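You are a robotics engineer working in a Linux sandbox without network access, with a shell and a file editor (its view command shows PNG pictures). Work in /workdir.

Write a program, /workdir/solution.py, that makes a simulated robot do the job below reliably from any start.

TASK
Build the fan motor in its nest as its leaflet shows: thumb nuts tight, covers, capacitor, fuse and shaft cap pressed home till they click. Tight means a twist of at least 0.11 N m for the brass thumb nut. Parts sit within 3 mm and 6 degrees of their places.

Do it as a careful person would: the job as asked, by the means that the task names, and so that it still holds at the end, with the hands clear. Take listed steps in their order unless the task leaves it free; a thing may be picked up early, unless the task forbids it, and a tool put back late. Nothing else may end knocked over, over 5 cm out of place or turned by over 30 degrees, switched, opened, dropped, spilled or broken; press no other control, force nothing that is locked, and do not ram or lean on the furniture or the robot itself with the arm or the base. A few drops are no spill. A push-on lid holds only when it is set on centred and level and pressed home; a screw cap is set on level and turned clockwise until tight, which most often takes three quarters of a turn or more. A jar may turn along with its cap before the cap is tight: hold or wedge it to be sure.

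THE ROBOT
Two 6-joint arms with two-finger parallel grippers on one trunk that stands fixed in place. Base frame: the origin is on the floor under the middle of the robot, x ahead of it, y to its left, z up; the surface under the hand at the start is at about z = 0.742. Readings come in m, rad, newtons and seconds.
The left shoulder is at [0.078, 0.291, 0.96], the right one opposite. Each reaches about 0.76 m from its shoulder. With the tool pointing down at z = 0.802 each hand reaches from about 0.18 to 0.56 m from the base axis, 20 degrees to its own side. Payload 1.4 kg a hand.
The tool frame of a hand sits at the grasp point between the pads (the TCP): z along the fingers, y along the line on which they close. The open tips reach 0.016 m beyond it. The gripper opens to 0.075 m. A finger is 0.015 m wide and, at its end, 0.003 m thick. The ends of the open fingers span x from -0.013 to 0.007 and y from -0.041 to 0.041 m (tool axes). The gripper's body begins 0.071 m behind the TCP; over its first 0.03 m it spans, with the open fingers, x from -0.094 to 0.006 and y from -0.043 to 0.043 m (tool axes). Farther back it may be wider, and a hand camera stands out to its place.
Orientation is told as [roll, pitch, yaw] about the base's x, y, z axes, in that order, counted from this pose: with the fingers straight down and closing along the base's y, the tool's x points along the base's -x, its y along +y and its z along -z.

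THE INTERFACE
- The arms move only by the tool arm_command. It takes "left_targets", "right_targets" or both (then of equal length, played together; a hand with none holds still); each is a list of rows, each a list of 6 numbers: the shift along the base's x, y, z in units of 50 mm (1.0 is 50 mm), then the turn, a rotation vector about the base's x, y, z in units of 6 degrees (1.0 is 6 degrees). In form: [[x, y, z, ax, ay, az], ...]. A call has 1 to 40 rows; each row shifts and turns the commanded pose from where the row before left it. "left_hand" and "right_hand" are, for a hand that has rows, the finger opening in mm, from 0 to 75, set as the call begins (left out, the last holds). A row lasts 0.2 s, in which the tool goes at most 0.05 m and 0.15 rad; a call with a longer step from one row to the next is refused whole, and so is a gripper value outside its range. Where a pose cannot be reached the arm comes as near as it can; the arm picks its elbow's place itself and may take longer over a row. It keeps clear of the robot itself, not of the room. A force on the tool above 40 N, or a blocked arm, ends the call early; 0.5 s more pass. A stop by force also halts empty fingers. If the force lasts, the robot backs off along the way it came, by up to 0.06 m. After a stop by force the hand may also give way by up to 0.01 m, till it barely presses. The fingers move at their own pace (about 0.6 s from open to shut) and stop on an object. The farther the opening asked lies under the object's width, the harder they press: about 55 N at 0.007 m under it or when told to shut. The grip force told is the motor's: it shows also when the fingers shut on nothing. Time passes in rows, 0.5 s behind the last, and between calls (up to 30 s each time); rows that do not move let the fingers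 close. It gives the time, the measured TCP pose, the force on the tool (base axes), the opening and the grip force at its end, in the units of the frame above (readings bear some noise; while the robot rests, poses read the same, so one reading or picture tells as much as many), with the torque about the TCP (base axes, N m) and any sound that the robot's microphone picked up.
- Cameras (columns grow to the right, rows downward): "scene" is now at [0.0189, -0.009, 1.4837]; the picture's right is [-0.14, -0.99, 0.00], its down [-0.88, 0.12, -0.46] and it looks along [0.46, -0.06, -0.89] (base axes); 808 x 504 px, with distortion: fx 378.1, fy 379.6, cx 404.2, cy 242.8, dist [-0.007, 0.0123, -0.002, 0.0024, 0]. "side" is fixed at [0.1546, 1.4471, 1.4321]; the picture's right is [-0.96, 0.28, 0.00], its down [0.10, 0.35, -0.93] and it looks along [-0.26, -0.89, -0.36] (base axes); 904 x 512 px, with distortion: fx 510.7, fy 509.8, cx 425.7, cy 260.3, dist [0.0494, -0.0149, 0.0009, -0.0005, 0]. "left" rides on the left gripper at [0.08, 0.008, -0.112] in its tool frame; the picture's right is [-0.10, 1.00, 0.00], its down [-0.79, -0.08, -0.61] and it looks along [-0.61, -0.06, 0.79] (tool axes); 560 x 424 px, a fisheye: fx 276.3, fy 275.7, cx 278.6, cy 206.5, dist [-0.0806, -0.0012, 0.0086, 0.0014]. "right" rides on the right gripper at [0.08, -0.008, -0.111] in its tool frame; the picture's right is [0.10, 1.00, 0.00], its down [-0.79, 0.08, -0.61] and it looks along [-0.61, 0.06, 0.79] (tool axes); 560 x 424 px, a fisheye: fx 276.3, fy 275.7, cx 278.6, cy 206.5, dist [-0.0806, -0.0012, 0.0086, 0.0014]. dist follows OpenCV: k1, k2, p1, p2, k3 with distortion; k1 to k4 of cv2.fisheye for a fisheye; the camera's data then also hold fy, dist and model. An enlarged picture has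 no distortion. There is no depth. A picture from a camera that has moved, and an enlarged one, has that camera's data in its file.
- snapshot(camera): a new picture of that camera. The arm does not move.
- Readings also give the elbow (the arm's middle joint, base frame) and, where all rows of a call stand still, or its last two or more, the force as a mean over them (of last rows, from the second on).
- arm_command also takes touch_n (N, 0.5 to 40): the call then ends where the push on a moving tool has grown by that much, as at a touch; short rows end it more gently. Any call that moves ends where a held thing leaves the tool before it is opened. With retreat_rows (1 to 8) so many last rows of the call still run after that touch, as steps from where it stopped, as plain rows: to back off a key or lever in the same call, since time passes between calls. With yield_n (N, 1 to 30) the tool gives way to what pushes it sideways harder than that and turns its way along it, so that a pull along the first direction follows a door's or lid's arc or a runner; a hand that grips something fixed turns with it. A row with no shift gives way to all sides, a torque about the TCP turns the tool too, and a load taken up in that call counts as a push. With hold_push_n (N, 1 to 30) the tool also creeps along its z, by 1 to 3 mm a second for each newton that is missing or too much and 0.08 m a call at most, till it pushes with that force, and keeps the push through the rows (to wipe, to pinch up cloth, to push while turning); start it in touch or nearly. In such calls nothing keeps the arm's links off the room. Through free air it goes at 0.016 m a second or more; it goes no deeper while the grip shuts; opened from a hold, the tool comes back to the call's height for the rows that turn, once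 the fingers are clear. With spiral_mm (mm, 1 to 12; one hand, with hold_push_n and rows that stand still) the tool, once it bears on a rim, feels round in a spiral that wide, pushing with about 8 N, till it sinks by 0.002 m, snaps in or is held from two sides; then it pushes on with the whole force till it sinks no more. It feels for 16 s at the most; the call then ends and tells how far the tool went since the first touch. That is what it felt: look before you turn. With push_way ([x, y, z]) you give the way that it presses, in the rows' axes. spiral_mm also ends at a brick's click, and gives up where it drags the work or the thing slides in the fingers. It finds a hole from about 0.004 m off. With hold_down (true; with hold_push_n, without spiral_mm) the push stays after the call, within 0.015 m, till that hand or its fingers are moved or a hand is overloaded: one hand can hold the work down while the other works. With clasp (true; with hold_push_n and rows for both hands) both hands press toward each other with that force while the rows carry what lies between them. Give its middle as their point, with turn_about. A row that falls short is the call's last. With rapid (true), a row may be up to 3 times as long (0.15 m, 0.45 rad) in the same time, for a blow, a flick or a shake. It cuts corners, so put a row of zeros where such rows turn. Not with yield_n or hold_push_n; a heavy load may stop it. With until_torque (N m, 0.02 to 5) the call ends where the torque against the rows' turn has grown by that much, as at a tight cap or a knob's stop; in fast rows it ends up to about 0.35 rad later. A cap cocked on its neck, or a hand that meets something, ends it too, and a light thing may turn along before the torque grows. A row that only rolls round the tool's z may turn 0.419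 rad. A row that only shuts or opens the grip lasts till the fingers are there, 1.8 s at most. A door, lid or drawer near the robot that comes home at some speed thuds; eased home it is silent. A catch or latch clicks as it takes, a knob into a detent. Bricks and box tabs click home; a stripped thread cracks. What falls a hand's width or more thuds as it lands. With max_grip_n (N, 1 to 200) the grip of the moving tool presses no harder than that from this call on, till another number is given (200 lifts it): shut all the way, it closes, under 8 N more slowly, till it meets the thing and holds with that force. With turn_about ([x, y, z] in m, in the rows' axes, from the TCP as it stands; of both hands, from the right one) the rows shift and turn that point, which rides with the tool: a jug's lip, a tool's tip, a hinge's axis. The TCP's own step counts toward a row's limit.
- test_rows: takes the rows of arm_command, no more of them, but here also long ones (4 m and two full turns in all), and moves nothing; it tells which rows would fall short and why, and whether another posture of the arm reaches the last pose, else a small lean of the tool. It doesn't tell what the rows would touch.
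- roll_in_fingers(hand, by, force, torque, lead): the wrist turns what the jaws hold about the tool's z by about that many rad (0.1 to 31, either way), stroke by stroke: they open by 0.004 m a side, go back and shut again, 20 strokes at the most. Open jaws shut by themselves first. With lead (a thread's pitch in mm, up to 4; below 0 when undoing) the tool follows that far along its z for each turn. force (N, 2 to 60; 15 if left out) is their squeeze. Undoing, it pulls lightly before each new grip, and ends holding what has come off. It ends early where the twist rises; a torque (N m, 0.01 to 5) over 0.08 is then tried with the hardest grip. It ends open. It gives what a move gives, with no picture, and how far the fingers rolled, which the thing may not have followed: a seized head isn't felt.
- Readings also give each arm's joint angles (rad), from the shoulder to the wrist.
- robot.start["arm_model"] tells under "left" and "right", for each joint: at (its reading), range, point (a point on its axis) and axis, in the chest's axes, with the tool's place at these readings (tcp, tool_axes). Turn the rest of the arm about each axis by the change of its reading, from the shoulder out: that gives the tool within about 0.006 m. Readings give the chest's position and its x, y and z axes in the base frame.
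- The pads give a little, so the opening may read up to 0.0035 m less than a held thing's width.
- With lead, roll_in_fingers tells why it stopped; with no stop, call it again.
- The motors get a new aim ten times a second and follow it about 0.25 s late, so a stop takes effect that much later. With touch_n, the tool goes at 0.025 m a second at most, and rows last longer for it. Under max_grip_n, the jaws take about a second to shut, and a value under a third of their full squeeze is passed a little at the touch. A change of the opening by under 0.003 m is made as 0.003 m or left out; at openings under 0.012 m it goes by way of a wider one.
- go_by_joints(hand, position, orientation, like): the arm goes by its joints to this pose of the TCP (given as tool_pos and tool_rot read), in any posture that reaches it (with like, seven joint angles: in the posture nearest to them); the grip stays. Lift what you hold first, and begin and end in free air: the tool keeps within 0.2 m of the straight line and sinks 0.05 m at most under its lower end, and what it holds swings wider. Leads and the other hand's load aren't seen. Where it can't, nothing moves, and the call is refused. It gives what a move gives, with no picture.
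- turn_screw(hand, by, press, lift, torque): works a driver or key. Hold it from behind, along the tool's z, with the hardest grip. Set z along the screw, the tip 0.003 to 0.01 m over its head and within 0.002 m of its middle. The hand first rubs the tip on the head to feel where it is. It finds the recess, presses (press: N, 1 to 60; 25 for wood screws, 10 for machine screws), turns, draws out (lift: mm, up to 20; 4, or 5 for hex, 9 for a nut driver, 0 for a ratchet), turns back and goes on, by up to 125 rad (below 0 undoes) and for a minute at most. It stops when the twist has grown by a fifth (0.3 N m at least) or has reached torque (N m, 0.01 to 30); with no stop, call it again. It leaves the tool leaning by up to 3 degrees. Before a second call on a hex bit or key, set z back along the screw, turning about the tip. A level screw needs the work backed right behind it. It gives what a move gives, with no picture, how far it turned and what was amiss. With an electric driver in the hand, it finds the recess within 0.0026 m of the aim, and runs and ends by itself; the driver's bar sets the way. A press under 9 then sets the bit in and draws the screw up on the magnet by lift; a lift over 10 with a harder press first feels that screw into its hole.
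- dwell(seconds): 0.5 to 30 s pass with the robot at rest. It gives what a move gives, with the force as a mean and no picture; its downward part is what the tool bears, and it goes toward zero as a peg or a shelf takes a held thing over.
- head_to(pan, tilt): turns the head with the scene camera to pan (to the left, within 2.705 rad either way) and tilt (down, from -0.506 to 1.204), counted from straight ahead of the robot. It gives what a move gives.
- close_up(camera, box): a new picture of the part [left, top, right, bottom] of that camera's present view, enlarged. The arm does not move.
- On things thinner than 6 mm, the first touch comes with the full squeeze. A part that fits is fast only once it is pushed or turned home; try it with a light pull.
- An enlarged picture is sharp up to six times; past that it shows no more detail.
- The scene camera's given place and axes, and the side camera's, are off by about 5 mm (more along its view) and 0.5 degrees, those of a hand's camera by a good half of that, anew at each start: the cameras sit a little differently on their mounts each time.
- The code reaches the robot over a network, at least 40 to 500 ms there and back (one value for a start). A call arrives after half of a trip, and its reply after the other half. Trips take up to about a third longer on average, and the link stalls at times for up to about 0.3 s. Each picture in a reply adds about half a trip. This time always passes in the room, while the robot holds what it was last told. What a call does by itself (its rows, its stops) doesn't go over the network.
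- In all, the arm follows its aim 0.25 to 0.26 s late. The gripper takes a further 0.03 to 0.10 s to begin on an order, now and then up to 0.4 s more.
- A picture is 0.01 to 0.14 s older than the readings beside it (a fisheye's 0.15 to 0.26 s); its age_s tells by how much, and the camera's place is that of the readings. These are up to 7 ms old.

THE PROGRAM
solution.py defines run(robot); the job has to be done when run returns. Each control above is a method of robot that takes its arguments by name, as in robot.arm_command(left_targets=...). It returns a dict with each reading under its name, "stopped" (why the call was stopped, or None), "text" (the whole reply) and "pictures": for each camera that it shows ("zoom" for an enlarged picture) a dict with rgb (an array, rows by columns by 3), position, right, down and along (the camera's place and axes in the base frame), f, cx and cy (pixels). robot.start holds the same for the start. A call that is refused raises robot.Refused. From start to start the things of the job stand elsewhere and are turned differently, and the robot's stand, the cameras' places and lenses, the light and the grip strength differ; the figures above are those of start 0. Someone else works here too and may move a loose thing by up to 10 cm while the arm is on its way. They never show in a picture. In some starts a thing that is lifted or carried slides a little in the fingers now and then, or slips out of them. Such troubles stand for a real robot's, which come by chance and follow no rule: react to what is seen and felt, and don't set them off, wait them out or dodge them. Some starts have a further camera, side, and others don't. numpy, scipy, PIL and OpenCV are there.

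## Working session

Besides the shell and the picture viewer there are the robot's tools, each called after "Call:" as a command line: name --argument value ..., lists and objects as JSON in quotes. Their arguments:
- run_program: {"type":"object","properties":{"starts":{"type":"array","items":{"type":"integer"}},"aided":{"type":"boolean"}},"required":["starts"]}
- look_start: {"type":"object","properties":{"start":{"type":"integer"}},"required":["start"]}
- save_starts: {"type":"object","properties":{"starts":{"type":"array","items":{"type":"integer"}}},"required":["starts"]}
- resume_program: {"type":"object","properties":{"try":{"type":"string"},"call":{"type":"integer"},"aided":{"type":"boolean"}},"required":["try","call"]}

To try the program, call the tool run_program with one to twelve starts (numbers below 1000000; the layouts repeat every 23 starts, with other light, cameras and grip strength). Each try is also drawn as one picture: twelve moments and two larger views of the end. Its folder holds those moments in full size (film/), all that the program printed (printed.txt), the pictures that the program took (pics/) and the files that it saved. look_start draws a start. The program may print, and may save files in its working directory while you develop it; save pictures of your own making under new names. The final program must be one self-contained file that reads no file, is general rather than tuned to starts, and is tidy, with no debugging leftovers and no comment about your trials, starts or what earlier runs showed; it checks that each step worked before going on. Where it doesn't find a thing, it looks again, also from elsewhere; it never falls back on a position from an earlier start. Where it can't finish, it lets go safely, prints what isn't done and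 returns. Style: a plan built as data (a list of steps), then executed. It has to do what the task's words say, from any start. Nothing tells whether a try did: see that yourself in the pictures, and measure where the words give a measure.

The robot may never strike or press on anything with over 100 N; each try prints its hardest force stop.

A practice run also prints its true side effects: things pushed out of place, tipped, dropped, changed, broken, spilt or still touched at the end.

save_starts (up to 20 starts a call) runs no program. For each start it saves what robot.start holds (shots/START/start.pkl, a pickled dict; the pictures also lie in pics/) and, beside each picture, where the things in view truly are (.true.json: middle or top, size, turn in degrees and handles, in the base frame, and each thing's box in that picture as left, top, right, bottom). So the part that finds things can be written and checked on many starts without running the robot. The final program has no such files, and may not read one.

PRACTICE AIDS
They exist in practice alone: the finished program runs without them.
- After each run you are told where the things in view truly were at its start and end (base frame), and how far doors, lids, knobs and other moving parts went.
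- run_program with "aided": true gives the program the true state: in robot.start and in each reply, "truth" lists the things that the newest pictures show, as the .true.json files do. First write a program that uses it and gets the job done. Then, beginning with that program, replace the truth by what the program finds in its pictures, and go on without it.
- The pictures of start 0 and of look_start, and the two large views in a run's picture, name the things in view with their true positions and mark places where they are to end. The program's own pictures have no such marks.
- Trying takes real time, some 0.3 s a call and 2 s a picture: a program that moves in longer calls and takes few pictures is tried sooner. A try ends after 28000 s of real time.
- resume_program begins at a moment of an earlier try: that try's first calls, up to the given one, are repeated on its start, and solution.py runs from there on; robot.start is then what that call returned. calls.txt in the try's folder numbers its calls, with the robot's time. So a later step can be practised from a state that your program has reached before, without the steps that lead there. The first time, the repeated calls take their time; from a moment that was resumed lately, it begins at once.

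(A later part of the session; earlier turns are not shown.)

```bash
cd /workdir; cat src/55_bench.py src/65_travel.py src/70_skills.py
```

```text
# ---------------------------------------------------------------- the bench: where things are

@dataclass(eq=False)
class Thing:
    name: str
    kind: Kind
    holder: object = None
    lost: bool = True
    built: bool = False
    clicked: bool = False
    hidden: bool = False        # whether only a hand's camera has found it
    sure: float = 0.0           # how sure it is which end is its top
    strain: object = None       # how the fingers squash it
    fitting: object = None      # how it was set in
    home: object = None         # where it was first taken from


class Bench:
    """The nest, the things round it and the hands. The nest, as first seen, fixes the frame."""

    ON_TABLE = spread((3, 3, 0.3), (0.4, 0.4, 3))
    IN_HAND = spread((1.5, 0.4, 1.5), (1, 3, 1))
    SWINGS = np.radians([0, 6, -6, 12, -12, 20, -20, 30, -30, 42, -42, 55, -55, 70, -70, 90, -90])

    def __init__(self, robot, names):
        self.robot, self.belief = robot, Belief()
        self.belief.set("stand", np.zeros(6), spread((7, 7, 1), (0.1, 0.1, 0.8)))
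        self.hands = [Hand(robot, side, self.belief) for side in ("left", "right")]
        self.nest, self.stand = Thing("nest", NEST, built=True), Thing("stand", KINDS["stand"])
        self.things = [self.nest, *(Thing(name, KINDS[name]) for name in names), self.stand]
        self.placed = [self.nest]
        self.frame = robot.start["pictures"]["scene"]["rgb"].shape[1::-1]
        self.leaflet = self.clutter = self.free = self.unseen = self.view = None
        self.doubts, self.shunned = [], []

    def pose(self, thing):
        return thing.holder.true() @ self.belief[thing] if thing.holder else self.belief[thing]

    def put(self, thing, T, cov, holder=None):
        self.belief.set(thing, T, cov)
        thing.holder, thing.lost, thing.strain = holder, False, np.eye(4)

    def present(self, but=()):
        return [thing for thing in self.things if not thing.lost and thing not in but]

    def loose(self, but=()):
        return [thing for thing in self.present([*but, self.stand]) if not thing.built]

    def nearest_loose(self, name):
        return min((thing for thing in self.present() if thing.name == name and not thing.built), default=None,
                   key=lambda thing: np.linalg.norm((self.pose(thing) - self.pose(self.nest))[:3, 3]))

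    def reach(self, places):
        """How far places are, over the table, from the nearer arm's base."""
        return np.min([np.linalg.norm((places - hand.base)[..., :2], axis=-1) for hand in self.hands], 0)

    def last_built(self, name):
        return [thing for thing in self.placed if thing.built and thing.name == name][-1]

    def perched(self, thing):
        """Whether a thing is known to sit on the work, where the head camera does not look for it."""
        return not thing.lost and carry(self.pose(thing), thing.kind.corners)[:, 2].min() > TABLE_Z + 8 * MM

    def bodies(self, things):
        return [(thing.kind.solids, self.pose(thing) @ thing.strain) for thing in things]

    # ------------------------------------------------------------ looking from the head

    def overview(self):
        """The table as the head camera sees it, stitched from four enlarged pictures."""
        boxes = [np.array([u, v, u + 1 / 3, v + 1 / 3]) * (self.frame * 2) for u in (0.17, 0.497) for v in (0.2, 0.525)]
        picture, whites = stitch([self.robot.close_up(camera="scene", box=box.tolist())["pictures"]["zoom"] for box in boxes])
        return Survey(View(picture, camera_of(picture)), whites)

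    def survey(self):
        """Finds the nest if it is not known yet, and every loose thing anew."""
        survey = self.overview()
        if self.nest.lost:
            found = survey.find([NEST], [], survey.seen)
            if not found:
                raise Trouble("the nest is not in sight")
            T = found[0].pose
            self.put(self.nest, NEST.resting(T[:3, 3], heading(T[:3, 0]), STANDING), spread(0.01, 0.001))
            self.leaflet = survey.leaflet(found[0].pose)
        for thing in self.present():
            thing.lost = not (thing.built or thing.holder or thing.hidden or self.perched(thing) or survey.allows(
                thing.kind, self.pose(thing), [*self.bodies(self.present([thing])), *self.fixed()]))
        self.search(survey, doubts=self.doubts)
        self.chart(survey)

    def fixed(self):
        return [([LEAFLET], self.leaflet), ([SHELF], np.eye(4))]

    def search(self, survey, in_front=(), doubts=()):
        """Looks for the lost things on the table round the nest; gives those that were found."""
        area, found = np.linalg.norm(survey.cells - self.pose(self.nest)[:3, 3], axis=-1) < 0.45, []
        area &= survey.blur(survey.table, 0.02) > 0.05
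        for thorough in (False, True):
            lost = [thing for thing in self.things if thing.lost]
            known = [*self.bodies(self.present()), *self.fixed(), *in_front]
            for one in survey.find([thing.kind for thing in lost], known, area, doubts, thorough):
                found.append(next(thing for thing in lost if thing.lost and thing.kind is one.kind))
                self.put(found[-1], one.pose, self.ON_TABLE)
                found[-1].sure = 0.3
        return found

    def chart(self, survey):
        """Notes the free mat, and as clutter whatever else stands on it."""
        view, table = survey.view, survey.table
        known = cv2.dilate(survey.flatten(view.silhouette(self.bodies(self.present()))), np.ones((11, 11))) > 0
        hidden = cv2.dilate(survey.flatten(view.silhouette(self.fixed())), np.ones((11, 11))) > 0
        plain = np.maximum(survey.mat, survey.likeness(survey.flat, WOOD))
        clutter = (survey.blur(plain, 2 * MM) < 0.25) & table & survey.seen & ~known & ~hidden
        clutter &= np.linalg.norm(survey.cells - self.pose(self.nest)[:3, 3], axis=-1) < 0.55
        cells = survey.cells[::3, ::3][clutter[::3, ::3]]
        heights = np.clip(survey.blur(clutter, 12 * MM)[::3, ::3][clutter[::3, ::3]] * 0.1, 0.015, 0.055)
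        self.clutter = np.vstack([cells + np.outer(heights * share, UP) for share in (0.5, 1)])
        room = cv2.distanceTransform(np.uint8(table & ~clutter & ~hidden & survey.seen), cv2.DIST_L2, 5) * survey.CELL
        self.unseen = survey.cells[::5, ::5][((known | hidden) & table | clutter)[::5, ::5]]
        even = cv2.erode(np.uint8(survey.bare | known), np.ones((15, 15))) > 0
        self.free = np.c_[survey.cells[::5, ::5][even[::5, ::5]], room[::5, ::5][even[::5, ::5]]]

    # ------------------------------------------------------------ looking from a hand

    def group(self, thing):
        """The thing; the nest comes with the square parts that are built onto it."""
        return [one for one in self.present() if one.built and one.kind.turns] if thing is self.nest else [thing]

    def in_the_way(self, hand, view, thing):
        """The bodies that could hide a part of the thing."""
        def cone(one):
            ray = carry(self.pose(one), one.kind.middle) - view.eye
            return ray, np.arcsin(min(1, one.kind.radius / np.linalg.norm(ray)))

        ray, width = cone(thing)
        near = [one for one in self.present(self.group(thing)) if angle_between(cone(one)[0], ray) < cone(one)[1] + width]
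        return self.bodies(near) + [(gripper(hand.width)[:3], hand.true())]

    def match(self, hand, view, thing):
        """Fits a thing to a hand's picture; also gives how its pose there hangs on the belief, and its spread."""
        view.camera, T = hand.camera(), self.pose(thing)
        about = carry(T, thing.kind.middle)
        rates = self.belief.rates([*hand.errors, thing], lambda: twist_of(
            view.camera @ inverse(hand.camera()) @ self.pose(thing) @ inverse(T), about))
        prior = rates @ self.belief.cov @ rates.T + spread(0.1, 0.1)
        reach = 3 * np.sqrt(np.linalg.eigvalsh(prior[:3, :3])[-1])
        search = reach if reach * view.f / np.linalg.norm(about - view.eye) > 14 else 0
        return view.fit(self.bodies(self.group(thing)), self.in_the_way(hand, view, thing), about, prior, search), rates, prior

    def study(self, hand, view, thing, need=0.5):
        """Lets the belief learn from a hand's picture of a thing; gives the share of its edges that are there, if enough are."""
        fit, rates, prior = self.match(hand, view, thing)
        if fit.support < need:
            return 0.0
        ray = np.r_[fit.about - view.eye, 0, 0, 0] * 0.08 * MM / thing.kind.bulk.half.max()
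        blur = np.eye(6) + fit.gain @ (spread(0.08, 0.1) + np.outer(ray, ray))
        gain = np.linalg.solve(blur, fit.gain)
        mean = twist_of(fit.motion, fit.about)
        mean = prior @ np.linalg.solve(np.eye(6) + gain @ prior, np.linalg.solve(blur, (np.linalg.inv(prior) + fit.gain) @ mean))
        self.belief.absorb(rates, prior, mean, gain)
        view.camera = hand.camera()
        return fit.support

    def look(self, hand, thing, doubt=None, margin=10 * MM, need=0.5):
        """Takes a picture of a thing and studies it; if it does not fit as expected, once more with `doubt` added to its pose."""
        view = self.view = hand.picture(carry(self.pose(thing), thing.kind.corners), margin)
        seen = self.study(hand, view, thing)
        if not seen and doubt is not None:
            self.belief.loosen(thing, doubt)
            seen = self.study(hand, view, thing, need)
        return seen

    def choose(self, hand, thing, poses, cov, need=0.5):
        """Takes a picture of a thing that may have any of some poses, and studies it from the one that fits best."""
        view = self.view = hand.picture(np.vstack([carry(T, thing.kind.corners) for T in poses]), 10 * MM)
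        supports = []
        for T in poses:
            self.put(thing, T, cov)
            supports.append(self.match(hand, view, thing)[0].support)
        self.put(thing, poses[np.argmax(supports)], cov)
        return self.study(hand, view, thing, need)

    def recognise(self, hand, thing):
        """Looks at a thing on the table; tells whether it rests as was believed, and puts the belief right if not."""
        kind, seen = thing.kind, self.look(hand, thing, self.ON_TABLE * 4, 22 * MM)
        view, T, as_believed = self.view, self.pose(thing), True
        middle = carry(T, kind.bulk.middle)
        if seen < 0.75:
            taken = np.array([carry(self.pose(other), other.kind.bulk.middle) for other in self.present([thing])])
            fits = view.resting_fits(kind, view.project(middle), self.in_the_way(hand, view, thing), kind.attitudes, 22 * MM)
            support, rival = max((fit for fit in fits if np.linalg.norm(carry(fit[1], kind.bulk.middle) - taken, axis=1).min() > 12 * MM),
                                 key=lambda fit: fit[0], default=(0, T))
            if support > max(seen + 0.08, 0.6) and (not seen or kind.attitude(rival) != kind.attitude(T)):
                self.put(thing, rival, self.ON_TABLE)
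                thing.sure, as_believed = 0.0, False
            elif not seen:
                self.doubts.append((kind, middle))
                thing.hidden, thing.lost = False, True
                raise Trouble(f"the {thing.name} is not where it was")
        return self.read_marks(hand, thing) and as_believed

    def read_marks(self, hand, thing):
        """Tells whether the last picture agrees on which end of a thing is its top, and turns it over in the belief if not."""
        if not thing.kind.marks:
            return True
        T = self.pose(thing)
        shown, lead = self.view.right_way_round(thing.kind, T, self.in_the_way(hand, self.view, thing), thing.sure)
        thing.sure = min(lead, 6)
        if shown is not T:
            self.belief.set(thing, self.belief[thing] @ inverse(T) @ shown, self.IN_HAND if thing.holder else self.ON_TABLE)
        return shown is T

    def check_hold(self, hand, thing, points=()):
        """Sees how a thing sits in the fingers, also if it has swung about between them; some points are to be in the picture too."""
        kind, tool, seen = thing.kind, hand.true(), 0.0
        if hand.width > min(kind.jaws) * MM / 2:
            view = self.view = hand.picture(np.vstack([carry(self.pose(thing), kind.corners), *points]), 10 * MM)
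            seen = self.study(hand, view, thing, 0.38)
            if seen < 0.65:
                axes, others, rivals = np.kron(np.eye(2), tool[:3, :3]), self.in_the_way(hand, view, thing), []
                for swing in self.SWINGS[:None if seen < 0.5 else 11]:
                    T = tool @ motion(np.r_[0, 0, 0, 0, swing, 0], PAD) @ self.belief[thing]
                    fit = view.fit([(kind.solids, T @ thing.strain)], others, carry(T, kind.middle),
                                   axes @ spread((4, 0.7, 4), (1, 5, 1)) @ axes.T, 12 * MM)
                    rivals.append((fit.support, inverse(tool) @ fit.motion @ T))
                support, rival = max(rivals, key=lambda one: one[0])
                if support > max(seen + 0.16, 0.6):
                    self.belief.set(thing, rival, self.IN_HAND * 4)
                    seen = self.study(hand, view, thing, 0.38)
        if not seen:
            raise Trouble(f"the {thing.name} is not in the fingers")

    def orient(self, hand):
        """Finds where the hand truly is, by the nest."""
        if not self.look(hand, self.nest):
            self.belief.loosen(hand.wander, np.diag((2 * hand.WANDER) ** 2))
            if not self.look(hand, self.nest):
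                raise Trouble("the hand's camera does not find the nest")

    def aim_camera(self, hand):
        """Finds how the camera sits on the hand, by the open fingers."""
        T = hand.true()
        view = hand.picture(carry(T, np.vstack([wire.corners for wire in OPEN_FINGERS])), 10 * MM)
        rates = self.belief.rates([hand.mount], lambda: twist_of(view.camera @ inverse(hand.camera()), T[:3, 3]))
        prior = rates @ self.belief.cov @ rates.T + spread(0.1, 0.05)
        fit = view.fit([(OPEN_FINGERS, T)], [], T[:3, 3], prior, 10 * MM)
        if fit.support > 0.7:
            self.belief.absorb(rates, prior, twist_of(fit.motion, T[:3, 3]), fit.gain)
        return fit.support > 0.7

    # ------------------------------------------------------------ room

    def cloud(self, thing):
        """Points on a thing, each with the distance that a hand must keep from it."""
        points = carry(self.pose(thing), thing.kind.skin)
        return np.c_[points, np.full(len(points), 0 if thing.built else 2 * MM)]

    def obstacles(self, but=()):
        """Such points on everything that a hand must keep off."""
        room = (carry(self.leaflet, LEAFLET_FACE), 6 * MM), (SHELF_EDGE, 10 * MM), (self.clutter, 3 * MM)
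        return np.vstack([*(self.cloud(thing) for thing in self.present(but) if not thing.holder),
                          *(np.c_[points, np.full(len(points), keep)] for points, keep in room)])


def clearance(solids, T, obstacles, enough=0.03):
    """How far some solids at a pose are from the table and the obstacles, up to `enough`."""
    gap = enough
    for solid in solids:
        corners = carry(T, solid.corners)
        low, high = corners.min(0) - enough - 0.015, corners.max(0) + enough + 0.015
        near = obstacles[obstacles[:, 2] > low[2]]
        near = near[(near[:, 0] > low[0]) & (near[:, 0] < high[0]) & (near[:, 1] > low[1]) & (near[:, 1] < high[1])]
        gaps = solid.distance((near[:, :3] - T[:3, 3]) @ T[:3, :3]) - near[:, 3]
        gap = min(gap, corners[:, 2].min() - TABLE_Z, gaps.min(initial=enough))
    return gap


# ---------------------------------------------------------------- getting about

def route(bench, hand, goal, opening):
    """Joint places from here to the goal's that keep the hand and its load off everything."""
    solids = gripper(max(opening or 0, hand.width))
    solids += [Hull(carry(bench.belief[thing], thing.kind.corners) / MM) for thing in bench.things if thing.holder is hand]
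    obstacles = bench.obstacles()
    ends = [hand.true(), hand.true(goal)]
    room = 0.025 if hand.calibrated else 0.05
    gaps = [clearance(solids, T, obstacles, room) for T in ends]

    def by_way_of(height, back):
        vias = [moved(T, UP * max(height - T[2, 3], 0) + back * unit((hand.base - T[:3, 3]) * [1, 1, 0])) for T in ends]
        knots = [hand.q, *np.clip(hand.joints(np.array(vias)), hand.LOW + 0.05, hand.HIGH - 0.05), goal]
        return np.vstack([np.linspace(a, b, int(np.abs(b - a).max() / 0.01) + 2)[1:] for a, b in zip(knots, knots[1:])])

    def paced(path):
        """The path in steps that are short near its ends, and how far each lies from the ends."""
        tools = hand.true(np.r_[[hand.q], path])
        turns = np.linalg.norm(vector_of(tools[1:, :3, :3] @ tools[:-1, :3, :3].transpose(0, 2, 1)), axis=1)
        way = np.cumsum(np.maximum(np.linalg.norm(np.diff(tools[:, :3, 3], axis=0), axis=1), 0.3 * turns))
        pace = np.clip(0.008 + 0.4 * np.minimum(way, way[-1] - way), 0, 0.037)
        rows = np.cumsum(np.diff(way, prepend=0) / pace)
        picks = np.searchsorted(rows, np.linspace(0, rows[-1], int(rows[-1]) + 2)[1:]).clip(0, len(path) - 1)
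        return path[picks], np.c_[way, way[-1] - way][picks]

    lowest = min(T[2, 3] for T in ends)
    paths = [paced(by_way_of(lowest + rise, back)) for rise in np.arange(0, 0.25, 0.03) for back in (0, 0.04, 0.1)]
    best = np.inf, None
    for path, away in sorted(paths, key=lambda one: len(one[0])):
        harm = 0
        for T, need in zip(hand.true(path), np.minimum((gaps + 0.25 * away).min(1) - 2 * MM, room)):
            harm += max(0, need - clearance(solids, T, obstacles, room)) ** 2
            if harm > best[0]:
                break
        if harm < best[0]:
            best = harm, path
        if harm == 0:
            break
    return best[1]


def free_to_open(bench, hand, tool, opening):
    """Whether the fingers, at a pose, would touch nothing on their way to an opening."""
    swept = [finger for width in np.linspace(hand.width, opening, 5) for finger in gripper(width)[:2]]
    return abs(opening - hand.width) < 2 * MM or clearance(swept, tool, bench.obstacles(), 0.01) > 6 * MM


def travel(bench, hand, tool, opening=None):
    """Takes the hand through free air to a pose, with the other hand out of the way."""
    if not hand.reaches(tool, -0.03):
        raise Trouble("a place is out of reach")
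    for other in bench.hands:
        if other is not hand:
            park(bench, other)
    if opening is not None and not free_to_open(bench, hand, hand.true(), opening):
        path = route(bench, hand, hand.joints(tool), None)
        hand.move(path[:next((k + 2 for k, T in enumerate(hand.true(path)) if free_to_open(bench, hand, T, opening)), None)])
    hand.settle(route(bench, hand, hand.joints(tool), opening), opening)


def park(bench, hand):
    if np.abs(hand.q - hand.rest).max() > 0.1:
        hand.move(route(bench, hand, hand.rest, None))


def vantage(bench, hand, point, distance, swivel, pitch):
    """A free tool pose from which the hand's camera looks at a point, as near as can be to the one described."""
    radial, mount = heading(point - hand.base), hand.belief[hand.mount]
    tries = np.array(list(itertools.product(np.arange(0, 0.2, 0.03), np.arange(-1.2, 1.3, 0.2), np.arange(-0.7, 1.5, 0.1))))
    tries = tries[np.argsort(np.abs(tries - [0, swivel, pitch]) @ [8, 1, 1])]
    turns = spin(2, radial + tries[:, 1]) @ spin(1, -tries[:, 2]) @ DOWN
    tools = np.tile(np.eye(4), (len(tries), 1, 1))
    tools[:, :3, :3] = turns
    tools[:, :3, 3] = point - turns @ mount[:3, 3] - turns @ mount[:3, 2] * (distance + tries[:, :1])
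    obstacles, room = bench.obstacles(), 0.025 if hand.calibrated else 0.055
    for tool in tools[hand.reaches(tools, 0.1)]:
        if clearance(gripper(0.05), tool, obstacles, room) >= room:
            return tool
    raise Trouble("the hand finds no place to look from")


def calibrate(bench, hand):
    """Learns the arm's errors from a few views of the nest."""
    hand.settle([hand.rest], 75 * MM)
    bench.aim_camera(hand)
    for view in ((0.32, 0, 0), (0.27, -0.9, 0.4), (0.27, 0.9, 0.2)):
        travel(bench, hand, vantage(bench, hand, bench.pose(bench.nest)[:3, 3], *view), 50 * MM)
        bench.orient(hand)
        hand.calibrated = True


# ---------------------------------------------------------------- taking and setting down

def lookout(bench, thing, plan):
    """From where, in a thing's frame, the hand sees it before a grasp: back along the fingers, and higher if it is hidden from there."""
    hand, T = plan.hand, bench.pose(thing)
    back = np.clip(0.03 - carry(inverse(plan.grasp), thing.kind.corners)[:, 2].min(), 0.035, 0.09)
    tools = [moved(T @ plan.grasp @ pose(-UP * back), UP * rise) for rise in np.arange(0, 0.09, 0.02)]
    points, others, obstacles = carry(T, thing.kind.skin), bench.bodies(bench.present([thing])), bench.obstacles([thing])
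    merits = [in_sight((tool @ bench.belief[hand.mount])[:3, 3], points, others).mean() - 0.04 * k + hand.reaches(tool, 0.02)
              + 100 * clearance(gripper(plan.opening), tool, obstacles, 0.006) for k, tool in enumerate(tools)]
    return inverse(T) @ tools[np.argmax(merits)]


def approach(bench, thing, plan):
    """Brings the open hand over a thing, by sight; tells whether the thing rests as the plan took it to."""
    hand, over = plan.hand, lookout(bench, thing, plan)
    if hand.burden:
        raise Trouble("the hand is not free")
    travel(bench, hand, bench.pose(thing) @ over, plan.opening)
    for _ in range(3):
        if not bench.recognise(hand, thing):
            return False
        if np.linalg.norm((bench.pose(thing) @ over - hand.true())[:3, 3]) < 3 * MM:
            break
        hand.settle(hand.line(bench.pose(thing) @ over, 0.01))
    return True


def take(bench, thing, plan):
    """Grips a thing over which the hand stands, and lifts it; tells whether it sits in the fingers as was planned."""
    hand, kind, tool = plan.hand, thing.kind, bench.pose(thing) @ plan.grasp
    for rises, within in (((0.028, 0.014), (1.3, 1.3, 4)), ((0,), (1.8, 1.8, 1.5))):
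        hand.glide(*(moved(tool, UP * rise) for rise in rises))
        hand.home_in(PAD, carry(tool, PAD) + UP * rises[-1], within)
    if (hand.true() - tool)[2, 3] > 5 * MM:
        hand.rise(0.035)
        raise Trouble(f"the fingers do not get down to the {thing.name}")
    hand.grip(plan.width - kind.squash * MM)
    thing.hidden, thing.home = False, bench.pose(thing)[:3, 3] if thing.home is None else thing.home
    if not (min(kind.jaws) * MM if plan.rough else plan.width) - 7 * MM < hand.width < plan.width + 2 * MM:
        let_go(bench, hand, min(plan.opening, hand.width + 8 * MM), 0.035)
        raise Trouble(f"the fingers did not close on the {thing.name}")
    held = inverse(hand.true()) @ bench.pose(thing)
    middle = carry(held, kind.middle)
    bench.put(thing, moved(held, [0, -middle[1], 0]), bench.IN_HAND, hand)
    hand.burden = kind.weight, middle
    if kind.squash < 10:
        across = np.r_[held[1, :3], 0]
        thing.strain = np.eye(4) + np.outer(across, across) * ((hand.width + MM) / plan.width - 1)
    hand.settle(hand.line(moved(hand.true(), UP * 0.035), 0.008))
    if plan.rough:
        return True
    bench.check_hold(hand, thing)
    return bench.read_marks(hand, thing) and angle_between(bench.belief[thing][:3, 2], held[:3, 2]) < 12 * DEG


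def let_go(bench, hand, opening, rise, doubt=spread(0.7, 1)):
    """Opens the fingers and draws the hand straight up."""
    for thing in bench.things:
        if thing.holder is hand:
            bench.put(thing, bench.pose(thing), doubt)
    hand.burden = None
    hand.send([hand.q + hand.bias(hand.q)] * 2)
    hand.grip(opening)
    hand.rise(rise)


def set_aside(bench, thing, plan, unseen=False):
    """Sets a held thing down on the mat."""
    hand, goal = plan.hand, plan.tool @ inverse(plan.grasp)
    travel(bench, hand, moved(plan.tool, UP * 0.02))
    if not unseen:
        bench.belief.loosen(thing, bench.IN_HAND)
        bench.check_hold(hand, thing)
    tool = goal @ inverse(bench.belief[thing])
    if not hand.reaches(tool, 0) or clearance(gripper(hand.width), tool, bench.obstacles(), 0.01) < 0:
        tool = plan.tool
    tool = moved(grounded(thing, tool, bench.belief[thing]), -UP * MM)
    hand.rub(tool, PAD, 1, 0, hand.line(tool, 3 * MM))
    if not unseen and (hand.true() - tool)[2, 3] > 8 * MM:
        bench.shunned.append(goal[:3, 3])
        hand.rise(0.03)
        raise Trouble(f"something is in the way where the {thing.name} was to be set down")
    let_go(bench, hand, plan.width + 14 * MM, 0.035)
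    middles = (carry(T, thing.kind.middle) for T in (bench.pose(thing), goal))
    bench.put(thing, moved(goal, np.subtract(*middles) * [1, 1, 0]), bench.ON_TABLE)


def put_aside(bench, thing, avoid=(), roughest=np.inf):
    """Brings a thing to a roomy place on the mat; tells whether there was a way to."""
    plan = plan_aside(bench, thing, avoid) or plan_rough(bench, thing, avoid, roughest)
    if plan and approach(bench, thing, plan):
        set_aside(bench, thing, plan if take(bench, thing, plan) else plan_held(bench, thing), plan.rough)
        if plan.rough:
            thing.lost = True
            clear_hands(bench)
            bench.survey()
    return plan is not None


def make_room(bench, thing, goals=()):
    """Shifts what keeps the hand from a thing or its goals, or the thing itself, or at last the stand; tells whether it could."""
    def shifted(movable, places, **how):
        others, wanted = hindrances(bench, thing, functools.partial(places, bench, thing, **how), movable)
        return any(put_aside(bench, other, wanted) for other in others)

    parts, everything = bench.loose([thing]), [one for one in bench.present([thing]) if not one.built]
    if goals and not easiest(sum(ends_of(bench, thing, bench.obstacles([thing, *parts]), goals), [])):
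        return False
    return (shifted(parts, starts_of) or shifted(parts, ends_of, goals=goals) or put_aside(bench, thing, roughest=6)
            or shifted(everything, starts_of) or shifted(everything, starts_of, rough=True) or put_aside(bench, thing))


def seek(bench, name):
    """The loose thing of a name that is nearest to the nest; the hands' cameras look where the head's cannot."""
    places = [place for kind, place in bench.doubts if kind is KINDS[name]]
    cells = bench.unseen[np.linalg.norm(bench.unseen - bench.pose(bench.nest)[:3, 3], axis=1) < 0.42]
    while not (thing := bench.nearest_loose(name)):
        if not places and not len(cells):
            raise Trouble(f"no {name} is in sight")
        place = places.pop() if places else cells[cKDTree(cells).query_ball_point(cells, 0.1, return_length=True).argmax()]
        cells = cells[np.linalg.norm(cells - place, axis=1) > 0.12]
        hand = min(bench.hands, key=lambda one: np.linalg.norm(one.base - place))
        with tolerated():
            travel(bench, hand, vantage(bench, hand, place, 0.28, 0, -0.6))
            for found in bench.search(Survey(hand.picture(place[None], 0.14)), [(gripper(hand.width)[:3], hand.true())]):
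                found.hidden = True
    return thing


def fetch(bench, name, goals):
    """Gets a thing of a name into a hand, so that it can be brought to one of its goals; gives it and the plan for that."""
    thing = seek(bench, name)
    for _ in range(9):
        plan = plan_carry(bench, thing, goals)
        if plan is None:
            if not make_room(bench, thing, goals):
                raise Trouble(f"no grasp brings the {name} to its place")
            thing = seek(bench, name)
        elif approach(bench, thing, plan):
            if not take(bench, thing, plan) or plan.final:
                plan = plan_held(bench, thing, goals)
            if plan.final:
                return thing, plan
            set_aside(bench, thing, plan)
    raise Trouble(f"the {name} was taken up too often")


def clear_hands(bench):
    """Puts down what the hands hold and takes them out of the way."""
    for thing in bench.present():
        hand = thing.holder
        for unseen in (False, False, True):
            if thing.holder and hand.width > min(thing.kind.jaws) * MM / 2:
                with tolerated():
                    set_aside(bench, thing, plan_held(bench, thing), unseen)
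        if thing.holder and hand.width <= min(thing.kind.jaws) * MM / 2:
            thing.holder, thing.lost, hand.burden = None, True, None
    for hand in bench.hands:
        park(bench, hand)
```

```bash
cd /workdir; cat src/60_planner.py
```

```text
# ---------------------------------------------------------------- choosing grasps

SNUG = 0.7 * MM
AMPLE = np.array([0, 0, 0, 8 * MM])
ROOMS = (8, AMPLE), (24, AMPLE), (24, AMPLE / 3)


@dataclass
class Grasps:
    """Tool poses in a thing's frame. Those of one family hold it alike, by its symmetry."""
    tools: np.ndarray
    family: np.ndarray
    width: np.ndarray
    cost: np.ndarray
    rough: bool = False     # whether the hand may be rolled, and come nearer to its limits


@functools.lru_cache(None)
def grasps_of(kind):
    rows = []
    for step, lean, (rank, hold) in itertools.product(range(24), range(-33, 34), enumerate(kind.holds)):
        if kind.jaws[0] != kind.jaws[1] and step % 6:
            continue
        turn = spin(1, -lean * 4 * DEG) @ DOWN
        tips = (FINGERTIPS - PAD) @ turn.T
        beyond = max(0, (tips[:, 0] * np.sign(lean)).max() - kind.bulk.half[step // 6 % 2] + 2.5 * MM)
        place = np.array([-np.sign(lean) * beyond, 0, hold * MM - tips[:, 2].min()]) - turn @ PAD
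        family = (step % (24 // kind.turns if kind.turns else 1) * 67 + lean + 33) * len(kind.holds) + rank
        rows.append((pose(turn=spin(2, step * 15 * DEG)) @ pose(place, turn), family,
                     kind.jaws[1 - step // 6 % 2] * MM, 0.4 * rank))
    if kind.lies:
        lying = kind.resting(np.zeros(3), 0, LYING)
        for k, (yaw, lean) in enumerate(itertools.product((90, 270), range(-42, 55, 8))):
            tool, width = reaching_down(kind, lying, yaw, lean, 0)
            rows.append((tool, family + 1 + k, width, 0.5))
    return Grasps(*(np.array(column) for column in zip(*rows)))


def reaching_down(kind, T, yaw, lean, roll):
    """A tool pose in a resting thing's frame that has its bulk between the fingertips, and the width there."""
    turn = spin(2, yaw * DEG) @ spin(1, -lean * DEG) @ DOWN @ spin(2, roll * DEG)
    width = np.ptp(carry(T, kind.bulk.corners) @ turn[:, 1])
    middle = carry(T, kind.bulk.middle)
    floor = middle[2] + 7 * MM if kind is KINDS["rotor"] else TABLE_Z + 2.5 * MM
    rise = floor - ((FINGERTIPS - PAD) @ turn[2]).min() + abs(turn[2, 1]) * (width / 2 + 5 * MM) - middle[2]
    slope = unit(UP - turn[:, 1] * turn[2, 1])
    return inverse(T) @ pose(middle + slope * rise / slope[2] - turn @ PAD, turn), width


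@functools.lru_cache(None)
def rough_grasps(kind, attitude):
    """Grasps from any side, also askew, that are good enough to shift a small thing."""
    T, rows = kind.resting(np.zeros(3), 0, attitude), []
    rolls = (0, 8, -8, 16, -16, 25, -25, 35, -35, 46, -46, 58, -58)
    for yaw, lean, roll, short in (*itertools.product(range(0, 360, 15), range(-42, 63, 4), rolls, [0]),
                                   *itertools.product(range(0, 360, 6), range(46, 67, 2), rolls, [4])):
        tool, width = reaching_down(kind, T, yaw, lean, roll)
        askew = abs(np.sin(2 * yaw * DEG)) * (attitude == LYING)
        rows.append((tool @ pose(-UP * short * MM), len(rows), width, 12 * abs((T @ tool)[2, 1]) + 2 * askew + 0.6 * short))
    return Grasps(*(np.array(column) for column in zip(*rows)), rough=True)


class Station:
    """A resting pose of a thing, and for one hand the cost of each grasp there.

    The costs are first those of reach and posture; room for the hand is checked only when asked.
    """

    def __init__(self, hand, kind, T, grasps, rise, spare, obstacles, cost=0.0):
        self.hand, self.kind, self.pose, self.grasps = hand, kind, T, grasps
        self.rise, self.spare, self.obstacles = rise, spare, obstacles
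        tools = T @ grasps.tools
        rolls = grasps.rough or kind is KINDS["rotor"] and abs(T[2, 2]) < 0.7
        flattest = 0.05 if grasps.rough or kind is KINDS["rotor"] else -0.15
        self.index = np.nonzero((tools[:, 2, 2] < flattest) & (tools[:, 2, 0] < 0.72 + 0.1 * grasps.rough)
                                & (np.abs(tools[:, 2, 1]) < 0.2 + rolls))[0]
        self.tools = tools[self.index]
        lean = np.arccos(np.clip(-self.tools[:, 2, :3] @ spin(1, 12 * DEG)[:, 2], -1, 1))
        lowest = (self.tools[:, 2, :3] @ np.vstack([s.corners for s in gripper(0.02)]).T).min(1) + self.tools[:, 2, 3]
        ends = np.array([self.tools, pose(UP * rise) @ self.tools])
        joints = hand.joints(ends)
        self.cost = ((cost + grasps.cost)[self.index] + (lean / (35 * DEG)) ** 2 + 0.1 * (joints[0, :, 4:] ** 2).sum(1)
                     + 2 * np.clip(1 - hand.slack(joints).min(0) / 0.35, 0, 1) ** 2)
        self.cost[~hand.reaches(ends, 0.03 if grasps.rough else 0.06).all(0) | (lowest < TABLE_Z)] = np.inf
        self.checked = np.zeros(len(self.index), bool)
        self.tally()

    def tally(self):
        self.best = np.full(self.grasps.family.max() + 1, np.inf)
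        np.minimum.at(self.best, self.grasps.family[self.index], self.cost)

    def choice(self, family):
        return np.argmin(np.where(self.grasps.family[self.index] == family, self.cost, np.inf))

    def opening(self, k):
        return min(0.075, self.grasps.width[self.index[k]] + self.spare)

    def check(self, k, least=SNUG):
        """Adds the cost of a tight spot to a grasp; tells whether that had been done before."""
        if self.checked[k]:
            return True
        own = carry(self.pose, self.kind.skin)
        obstacles = np.r_[self.obstacles, np.c_[own, np.zeros(len(own))]]
        gap = 0.01
        for rise in (0, self.rise):
            if gap > least:
                gap = min(gap, clearance(gripper(self.opening(k)), moved(self.tools[k], UP * rise), obstacles, 0.006))
        self.cost[k] += np.inf if gap <= least else (3 * max(0, 1 - gap / 0.004) ** 2
                                                     + 3 * (1 - clearance(HAND_BODY, self.tools[k], obstacles, 0.015) / 0.015) ** 2)
        self.checked[k] = True
        self.tally()
        return False


@dataclass
class Carry:
    """One hand takes a thing by a grasp and sets it down, in the end with the tool at `tool`."""
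    hand: Hand
    grasp: np.ndarray
    width: float
    opening: float
    goal: np.ndarray
    tool: np.ndarray
    final: bool
    cost: float
    rough: bool = False


def cheapest_carry(starts, goals, stops=(), most=1):
    """The first carry of the cheapest way from a start to a goal, in up to `most` carries by way of stops.

    Starts, goals and stops are lists of places, each a list of one Station for each hand.
    """
    places = [*starts, *stops, *goals]
    is_stop = np.array([0] * len(starts) + [1] * len(stops) + [0] * len(goals), bool)
    table = np.array([np.concatenate([station.best for station in place]) for place in places])
    families = len(places[0][0].best)
    while True:
        reached = np.r_[np.zeros(len(starts)), np.full(len(places) - len(starts), np.inf)]
        trail, ends = [], []
        for _ in range(most):
            taken = reached[:, None] + table
            source = taken.argmin(0)
            set_down = taken.min(0) + table + 2.5
            trail.append((source, set_down.argmin(1)))
            ends.append(set_down.min(1)[-len(goals):])
            reached = np.where(is_stop, set_down.min(1), np.inf)
        count, goal = np.unravel_index(np.argmin(ends), np.shape(ends))
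        cost = ends[count][goal]
        if not np.isfinite(cost):
            return None
        place, settled = len(places) - len(goals) + goal, True
        for source, column in trail[count::-1]:
            hand, family = divmod(column[place], families)
            pair = []
            for index in (place, source[column[place]]):
                station = places[index][hand]
                pair.append((station, station.choice(family)))
                settled &= station.check(pair[-1][1])
                table[index, hand * families:(hand + 1) * families] = station.best
            place = index
        if settled:
            (to, j), (start, i) = pair
            return Carry(start.hand, start.grasps.tools[start.index[i]], start.grasps.width[start.index[i]],
                         start.opening(i), to.pose, to.tools[j], count == 0, cost)


def easiest(stations, least=SNUG):
    """The station and the number of the cheapest grasp for which there is room, or None."""
    while stations:
        best = min(stations, key=lambda station: station.best.min())
        if not np.isfinite(best.best.min()):
            break
        k = best.cost.argmin()
        if best.check(k, least):
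            return best, k
    return None


def stations_at(bench, thing, obstacles, T, rise, spare, cost=0.0, rough=False):
    grasps = rough_grasps(thing.kind, thing.kind.attitude(T)) if rough else grasps_of(thing.kind)
    return [Station(hand, thing.kind, T, grasps, rise, spare, obstacles, cost) for hand in bench.hands]


def starts_of(bench, thing, obstacles, rough=False):
    """The places for taking a thing from where it is, with the fingers wide open or less so."""
    kind, T = thing.kind, bench.pose(thing)
    if kind.reversible and T[2, 2] < 0:
        T = bench.belief.values[thing] = T @ pose(UP * kind.height, spin(0, np.pi))
    if abs(T[2, 2]) < 0.7:
        roll = np.arctan2(-T[2, 1], -T[2, 0])
        period = 2 * np.pi / (kind.turns or 360)
        T = bench.belief.values[thing] = T @ pose(turn=spin(2, roll - wrap(roll, period)))
    return [stations_at(bench, thing, obstacles, T, 0.035, spare, cost, rough) for spare, cost in ((14 * MM, 0), (8 * MM, 1))]


def ends_of(bench, thing, obstacles, goals):
    """The places for letting a thing go at its goals. Of one that was lying, the camera should see more than an end."""
    blind = 5 * thing.kind.lies * (np.abs(grasps_of(thing.kind).tools[:, 2, :3] @ SIGHT) > np.cos(20 * DEG))
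    return [stations_at(bench, thing, obstacles, goal, rise, 7 * MM, cost + blind) for goal, rise, cost in goals]


def stops_of(bench, thing, obstacles, avoid=()):
    """Yields sets of places for setting a thing down on the mat: a few with ample room first, then more and tighter ones."""
    for count, keep in ROOMS:
        kept = obstacles + keep
        if rests := resting_places(bench, thing, bench.pose(thing)[2, 2] < 0.7, avoid, count):
            yield [stations_at(bench, thing, kept, T, 0.035, 14 * MM) for T in rests]


def first(plans):
    return next(filter(None, plans), None)


def free_spots(bench, thing, count, avoid):
    """Roomy places on the mat, well apart and off some points, to set a thing down."""
    others = np.r_[bench.obstacles([thing])[::3, :3], np.reshape(avoid, (-1, 3)), np.reshape(bench.shunned, (-1, 3))]
    spots, room = bench.free[:, :3], bench.free[:, 3]
    room = np.minimum(room, cKDTree(others[:, :2]).query(spots[:, :2])[0])
    merit = np.minimum(room, 0.07) - 0.15 * np.abs(bench.reach(spots) - 0.38)
    away = np.linalg.norm(spots - bench.pose(bench.nest)[:3, 3], axis=1)
    merit[(room < thing.kind.radius * 0.8 + 0.015) | (away > 0.36)] = -np.inf
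    chosen = []
    while len(chosen) < count and np.isfinite(merit.max()):
        chosen.append(spots[merit.argmax()])
        merit[np.linalg.norm(spots - chosen[-1], axis=1) < (0.07 if count <= 8 else 0.04)] = -np.inf
    return chosen


def resting_places(bench, thing, lying, avoid=(), count=8):
    """Poses on the mat in which a thing can be set down; lying ones too if asked."""
    kind, places = thing.kind, []
    for spot in free_spots(bench, thing, count, avoid):
        if kind is not KINDS["rotor"]:
            yaws = np.arange(0, 2 * np.pi / kind.turns, 15 * DEG) if kind.turns > 1 else [heading(bench.pose(thing)[:3, 0])]
            places += [kind.resting(spot, yaw, STANDING) for yaw in yaws]
        if lying:
            places += [kind.resting(spot, yaw, LYING) for yaw in np.arange(0, 2 * np.pi, 20 * DEG)]
    return places


def plan_carry(bench, thing, goals):
    """How to begin bringing a thing to one of its goals: poses, each with the way down to it and a cost."""
    obstacles = bench.obstacles([thing])
    starts = starts_of(bench, thing, obstacles)
    ends = ends_of(bench, thing, obstacles, goals)
    if not (easiest(sum(starts, [])) and easiest(sum(ends, []))):
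        return None
    direct = cheapest_carry(starts, ends)
    if direct and direct.cost < 6:
        return direct
    return first(cheapest_carry(starts, ends, stops, 4) for stops in stops_of(bench, thing, obstacles)) or direct


def plan_aside(bench, thing, avoid=()):
    """How to bring a thing to a roomy place on the mat."""
    obstacles = bench.obstacles([thing])
    starts = starts_of(bench, thing, obstacles)
    return easiest(sum(starts, [])) and first(cheapest_carry(starts, stops) for stops in stops_of(bench, thing, obstacles, avoid))


def plan_rough(bench, thing, avoid, most):
    """How to bring a small thing to a roomy place on the mat by a grasp from any side."""
    obstacles, T = bench.obstacles([thing]), bench.pose(thing)
    found = thing.kind.radius < 0.03 and easiest(sum(starts_of(bench, thing, obstacles, True), []))
    if found and found[0].cost[found[1]] < most:
        start, i = found
        grasp, width = start.grasps.tools[start.index[i]], start.grasps.width[start.index[i]]
        middle, only = carry(T, thing.kind.middle), Grasps(grasp[None], np.zeros(1, int), np.full(1, width), np.zeros(1), True)
        for count, keep in ROOMS:
            kept = obstacles + keep
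            rests = [motion(np.r_[(spot - middle)[:2], 0, UP * yaw], middle) @ start.pose
                     for spot in free_spots(bench, thing, 2 * count, avoid) for yaw in np.radians(np.arange(-120, 121, 10))]
            if found := easiest([Station(start.hand, thing.kind, rest, only, 0.035, 8 * MM, kept, 30 * bench.reach(rest[:3, 3]))
                                 for rest in rests]):
                return Carry(start.hand, grasp, width, start.opening(i), found[0].pose, found[0].tools[0], True, start.cost[i], True)
    return None


def hindrances(bench, thing, places, movable):
    """Those of some things that keep the hand from a thing's places, and points where the hand wants to be."""
    hemmed, alone = (easiest(sum(places(bench.obstacles(but)), [])) for but in ([thing], [thing, *movable]))
    if not alone or hemmed and hemmed[0].cost[hemmed[1]] < alone[0].cost[alone[1]] + 3:
        return [], ()
    station, k = alone
    solids, tool = gripper(station.opening(k)), station.tools[k]
    return ([one for one in movable if any(clearance(solids, moved(tool, UP * rise), bench.cloud(one), 0.01) <= SNUG for rise in (0, station.rise))],
            np.vstack([carry(tool, solid.corners) for solid in solids]))


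def grounded(thing, tool, held):
    """A tool pose, raised or lowered till the thing that it holds is on the table, or else the hand nearly."""
    hand = np.vstack([solid.corners for solid in gripper(thing.holder.width)])
    return moved(tool, UP * (TABLE_Z - min(carry(tool @ held, thing.kind.corners)[:, 2].min(), carry(tool, hand)[:, 2].min() - MM / 2)))


def plan_held(bench, thing, goals=()):
    """Where a thing can go as it now sits in the fingers: to one of its goals, or else onto the mat."""
    hand, kind, obstacles = thing.holder, thing.kind, bench.obstacles()
    count = kind.turns or 24
    tools = np.array([pose(turn=spin(2, 2 * np.pi * k / count)) for k in range(count)]) @ inverse(bench.belief[thing])
    grasps = Grasps(tools, np.zeros(count, int), np.full(count, hand.width + MM), np.zeros(count), True)
    mat = ((rest, 0.035, 3.0 * (rest[2, 2] < 0.7)) for rest in resting_places(bench, thing, True))
    anyhow = ((grounded(thing, pose(spot, spin(2, heading(spot - hand.base)) @ spin(1, -pitch) @ DOWN), bench.belief[thing])
               @ bench.belief[thing], 0.035, 0) for spot in free_spots(bench, thing, 12, ()) for pitch in (0, 0.35, 0.7))
    for places, final in ((goals, True), (mat, False), (anyhow, False)):
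        kept = obstacles + AMPLE * (not final)
        if found := easiest([Station(hand, kind, T, grasps, rise, 6 * MM, kept, cost) for T, rise, cost in places], -1.5 * MM):
            station, k = found
            return Carry(hand, tools[0], grasps.width[0], station.opening(k), station.tools[k] @ bench.belief[thing],
                         station.tools[k], final, station.cost[k])
    raise Trouble(f"there is no place to put the {thing.name}")
```

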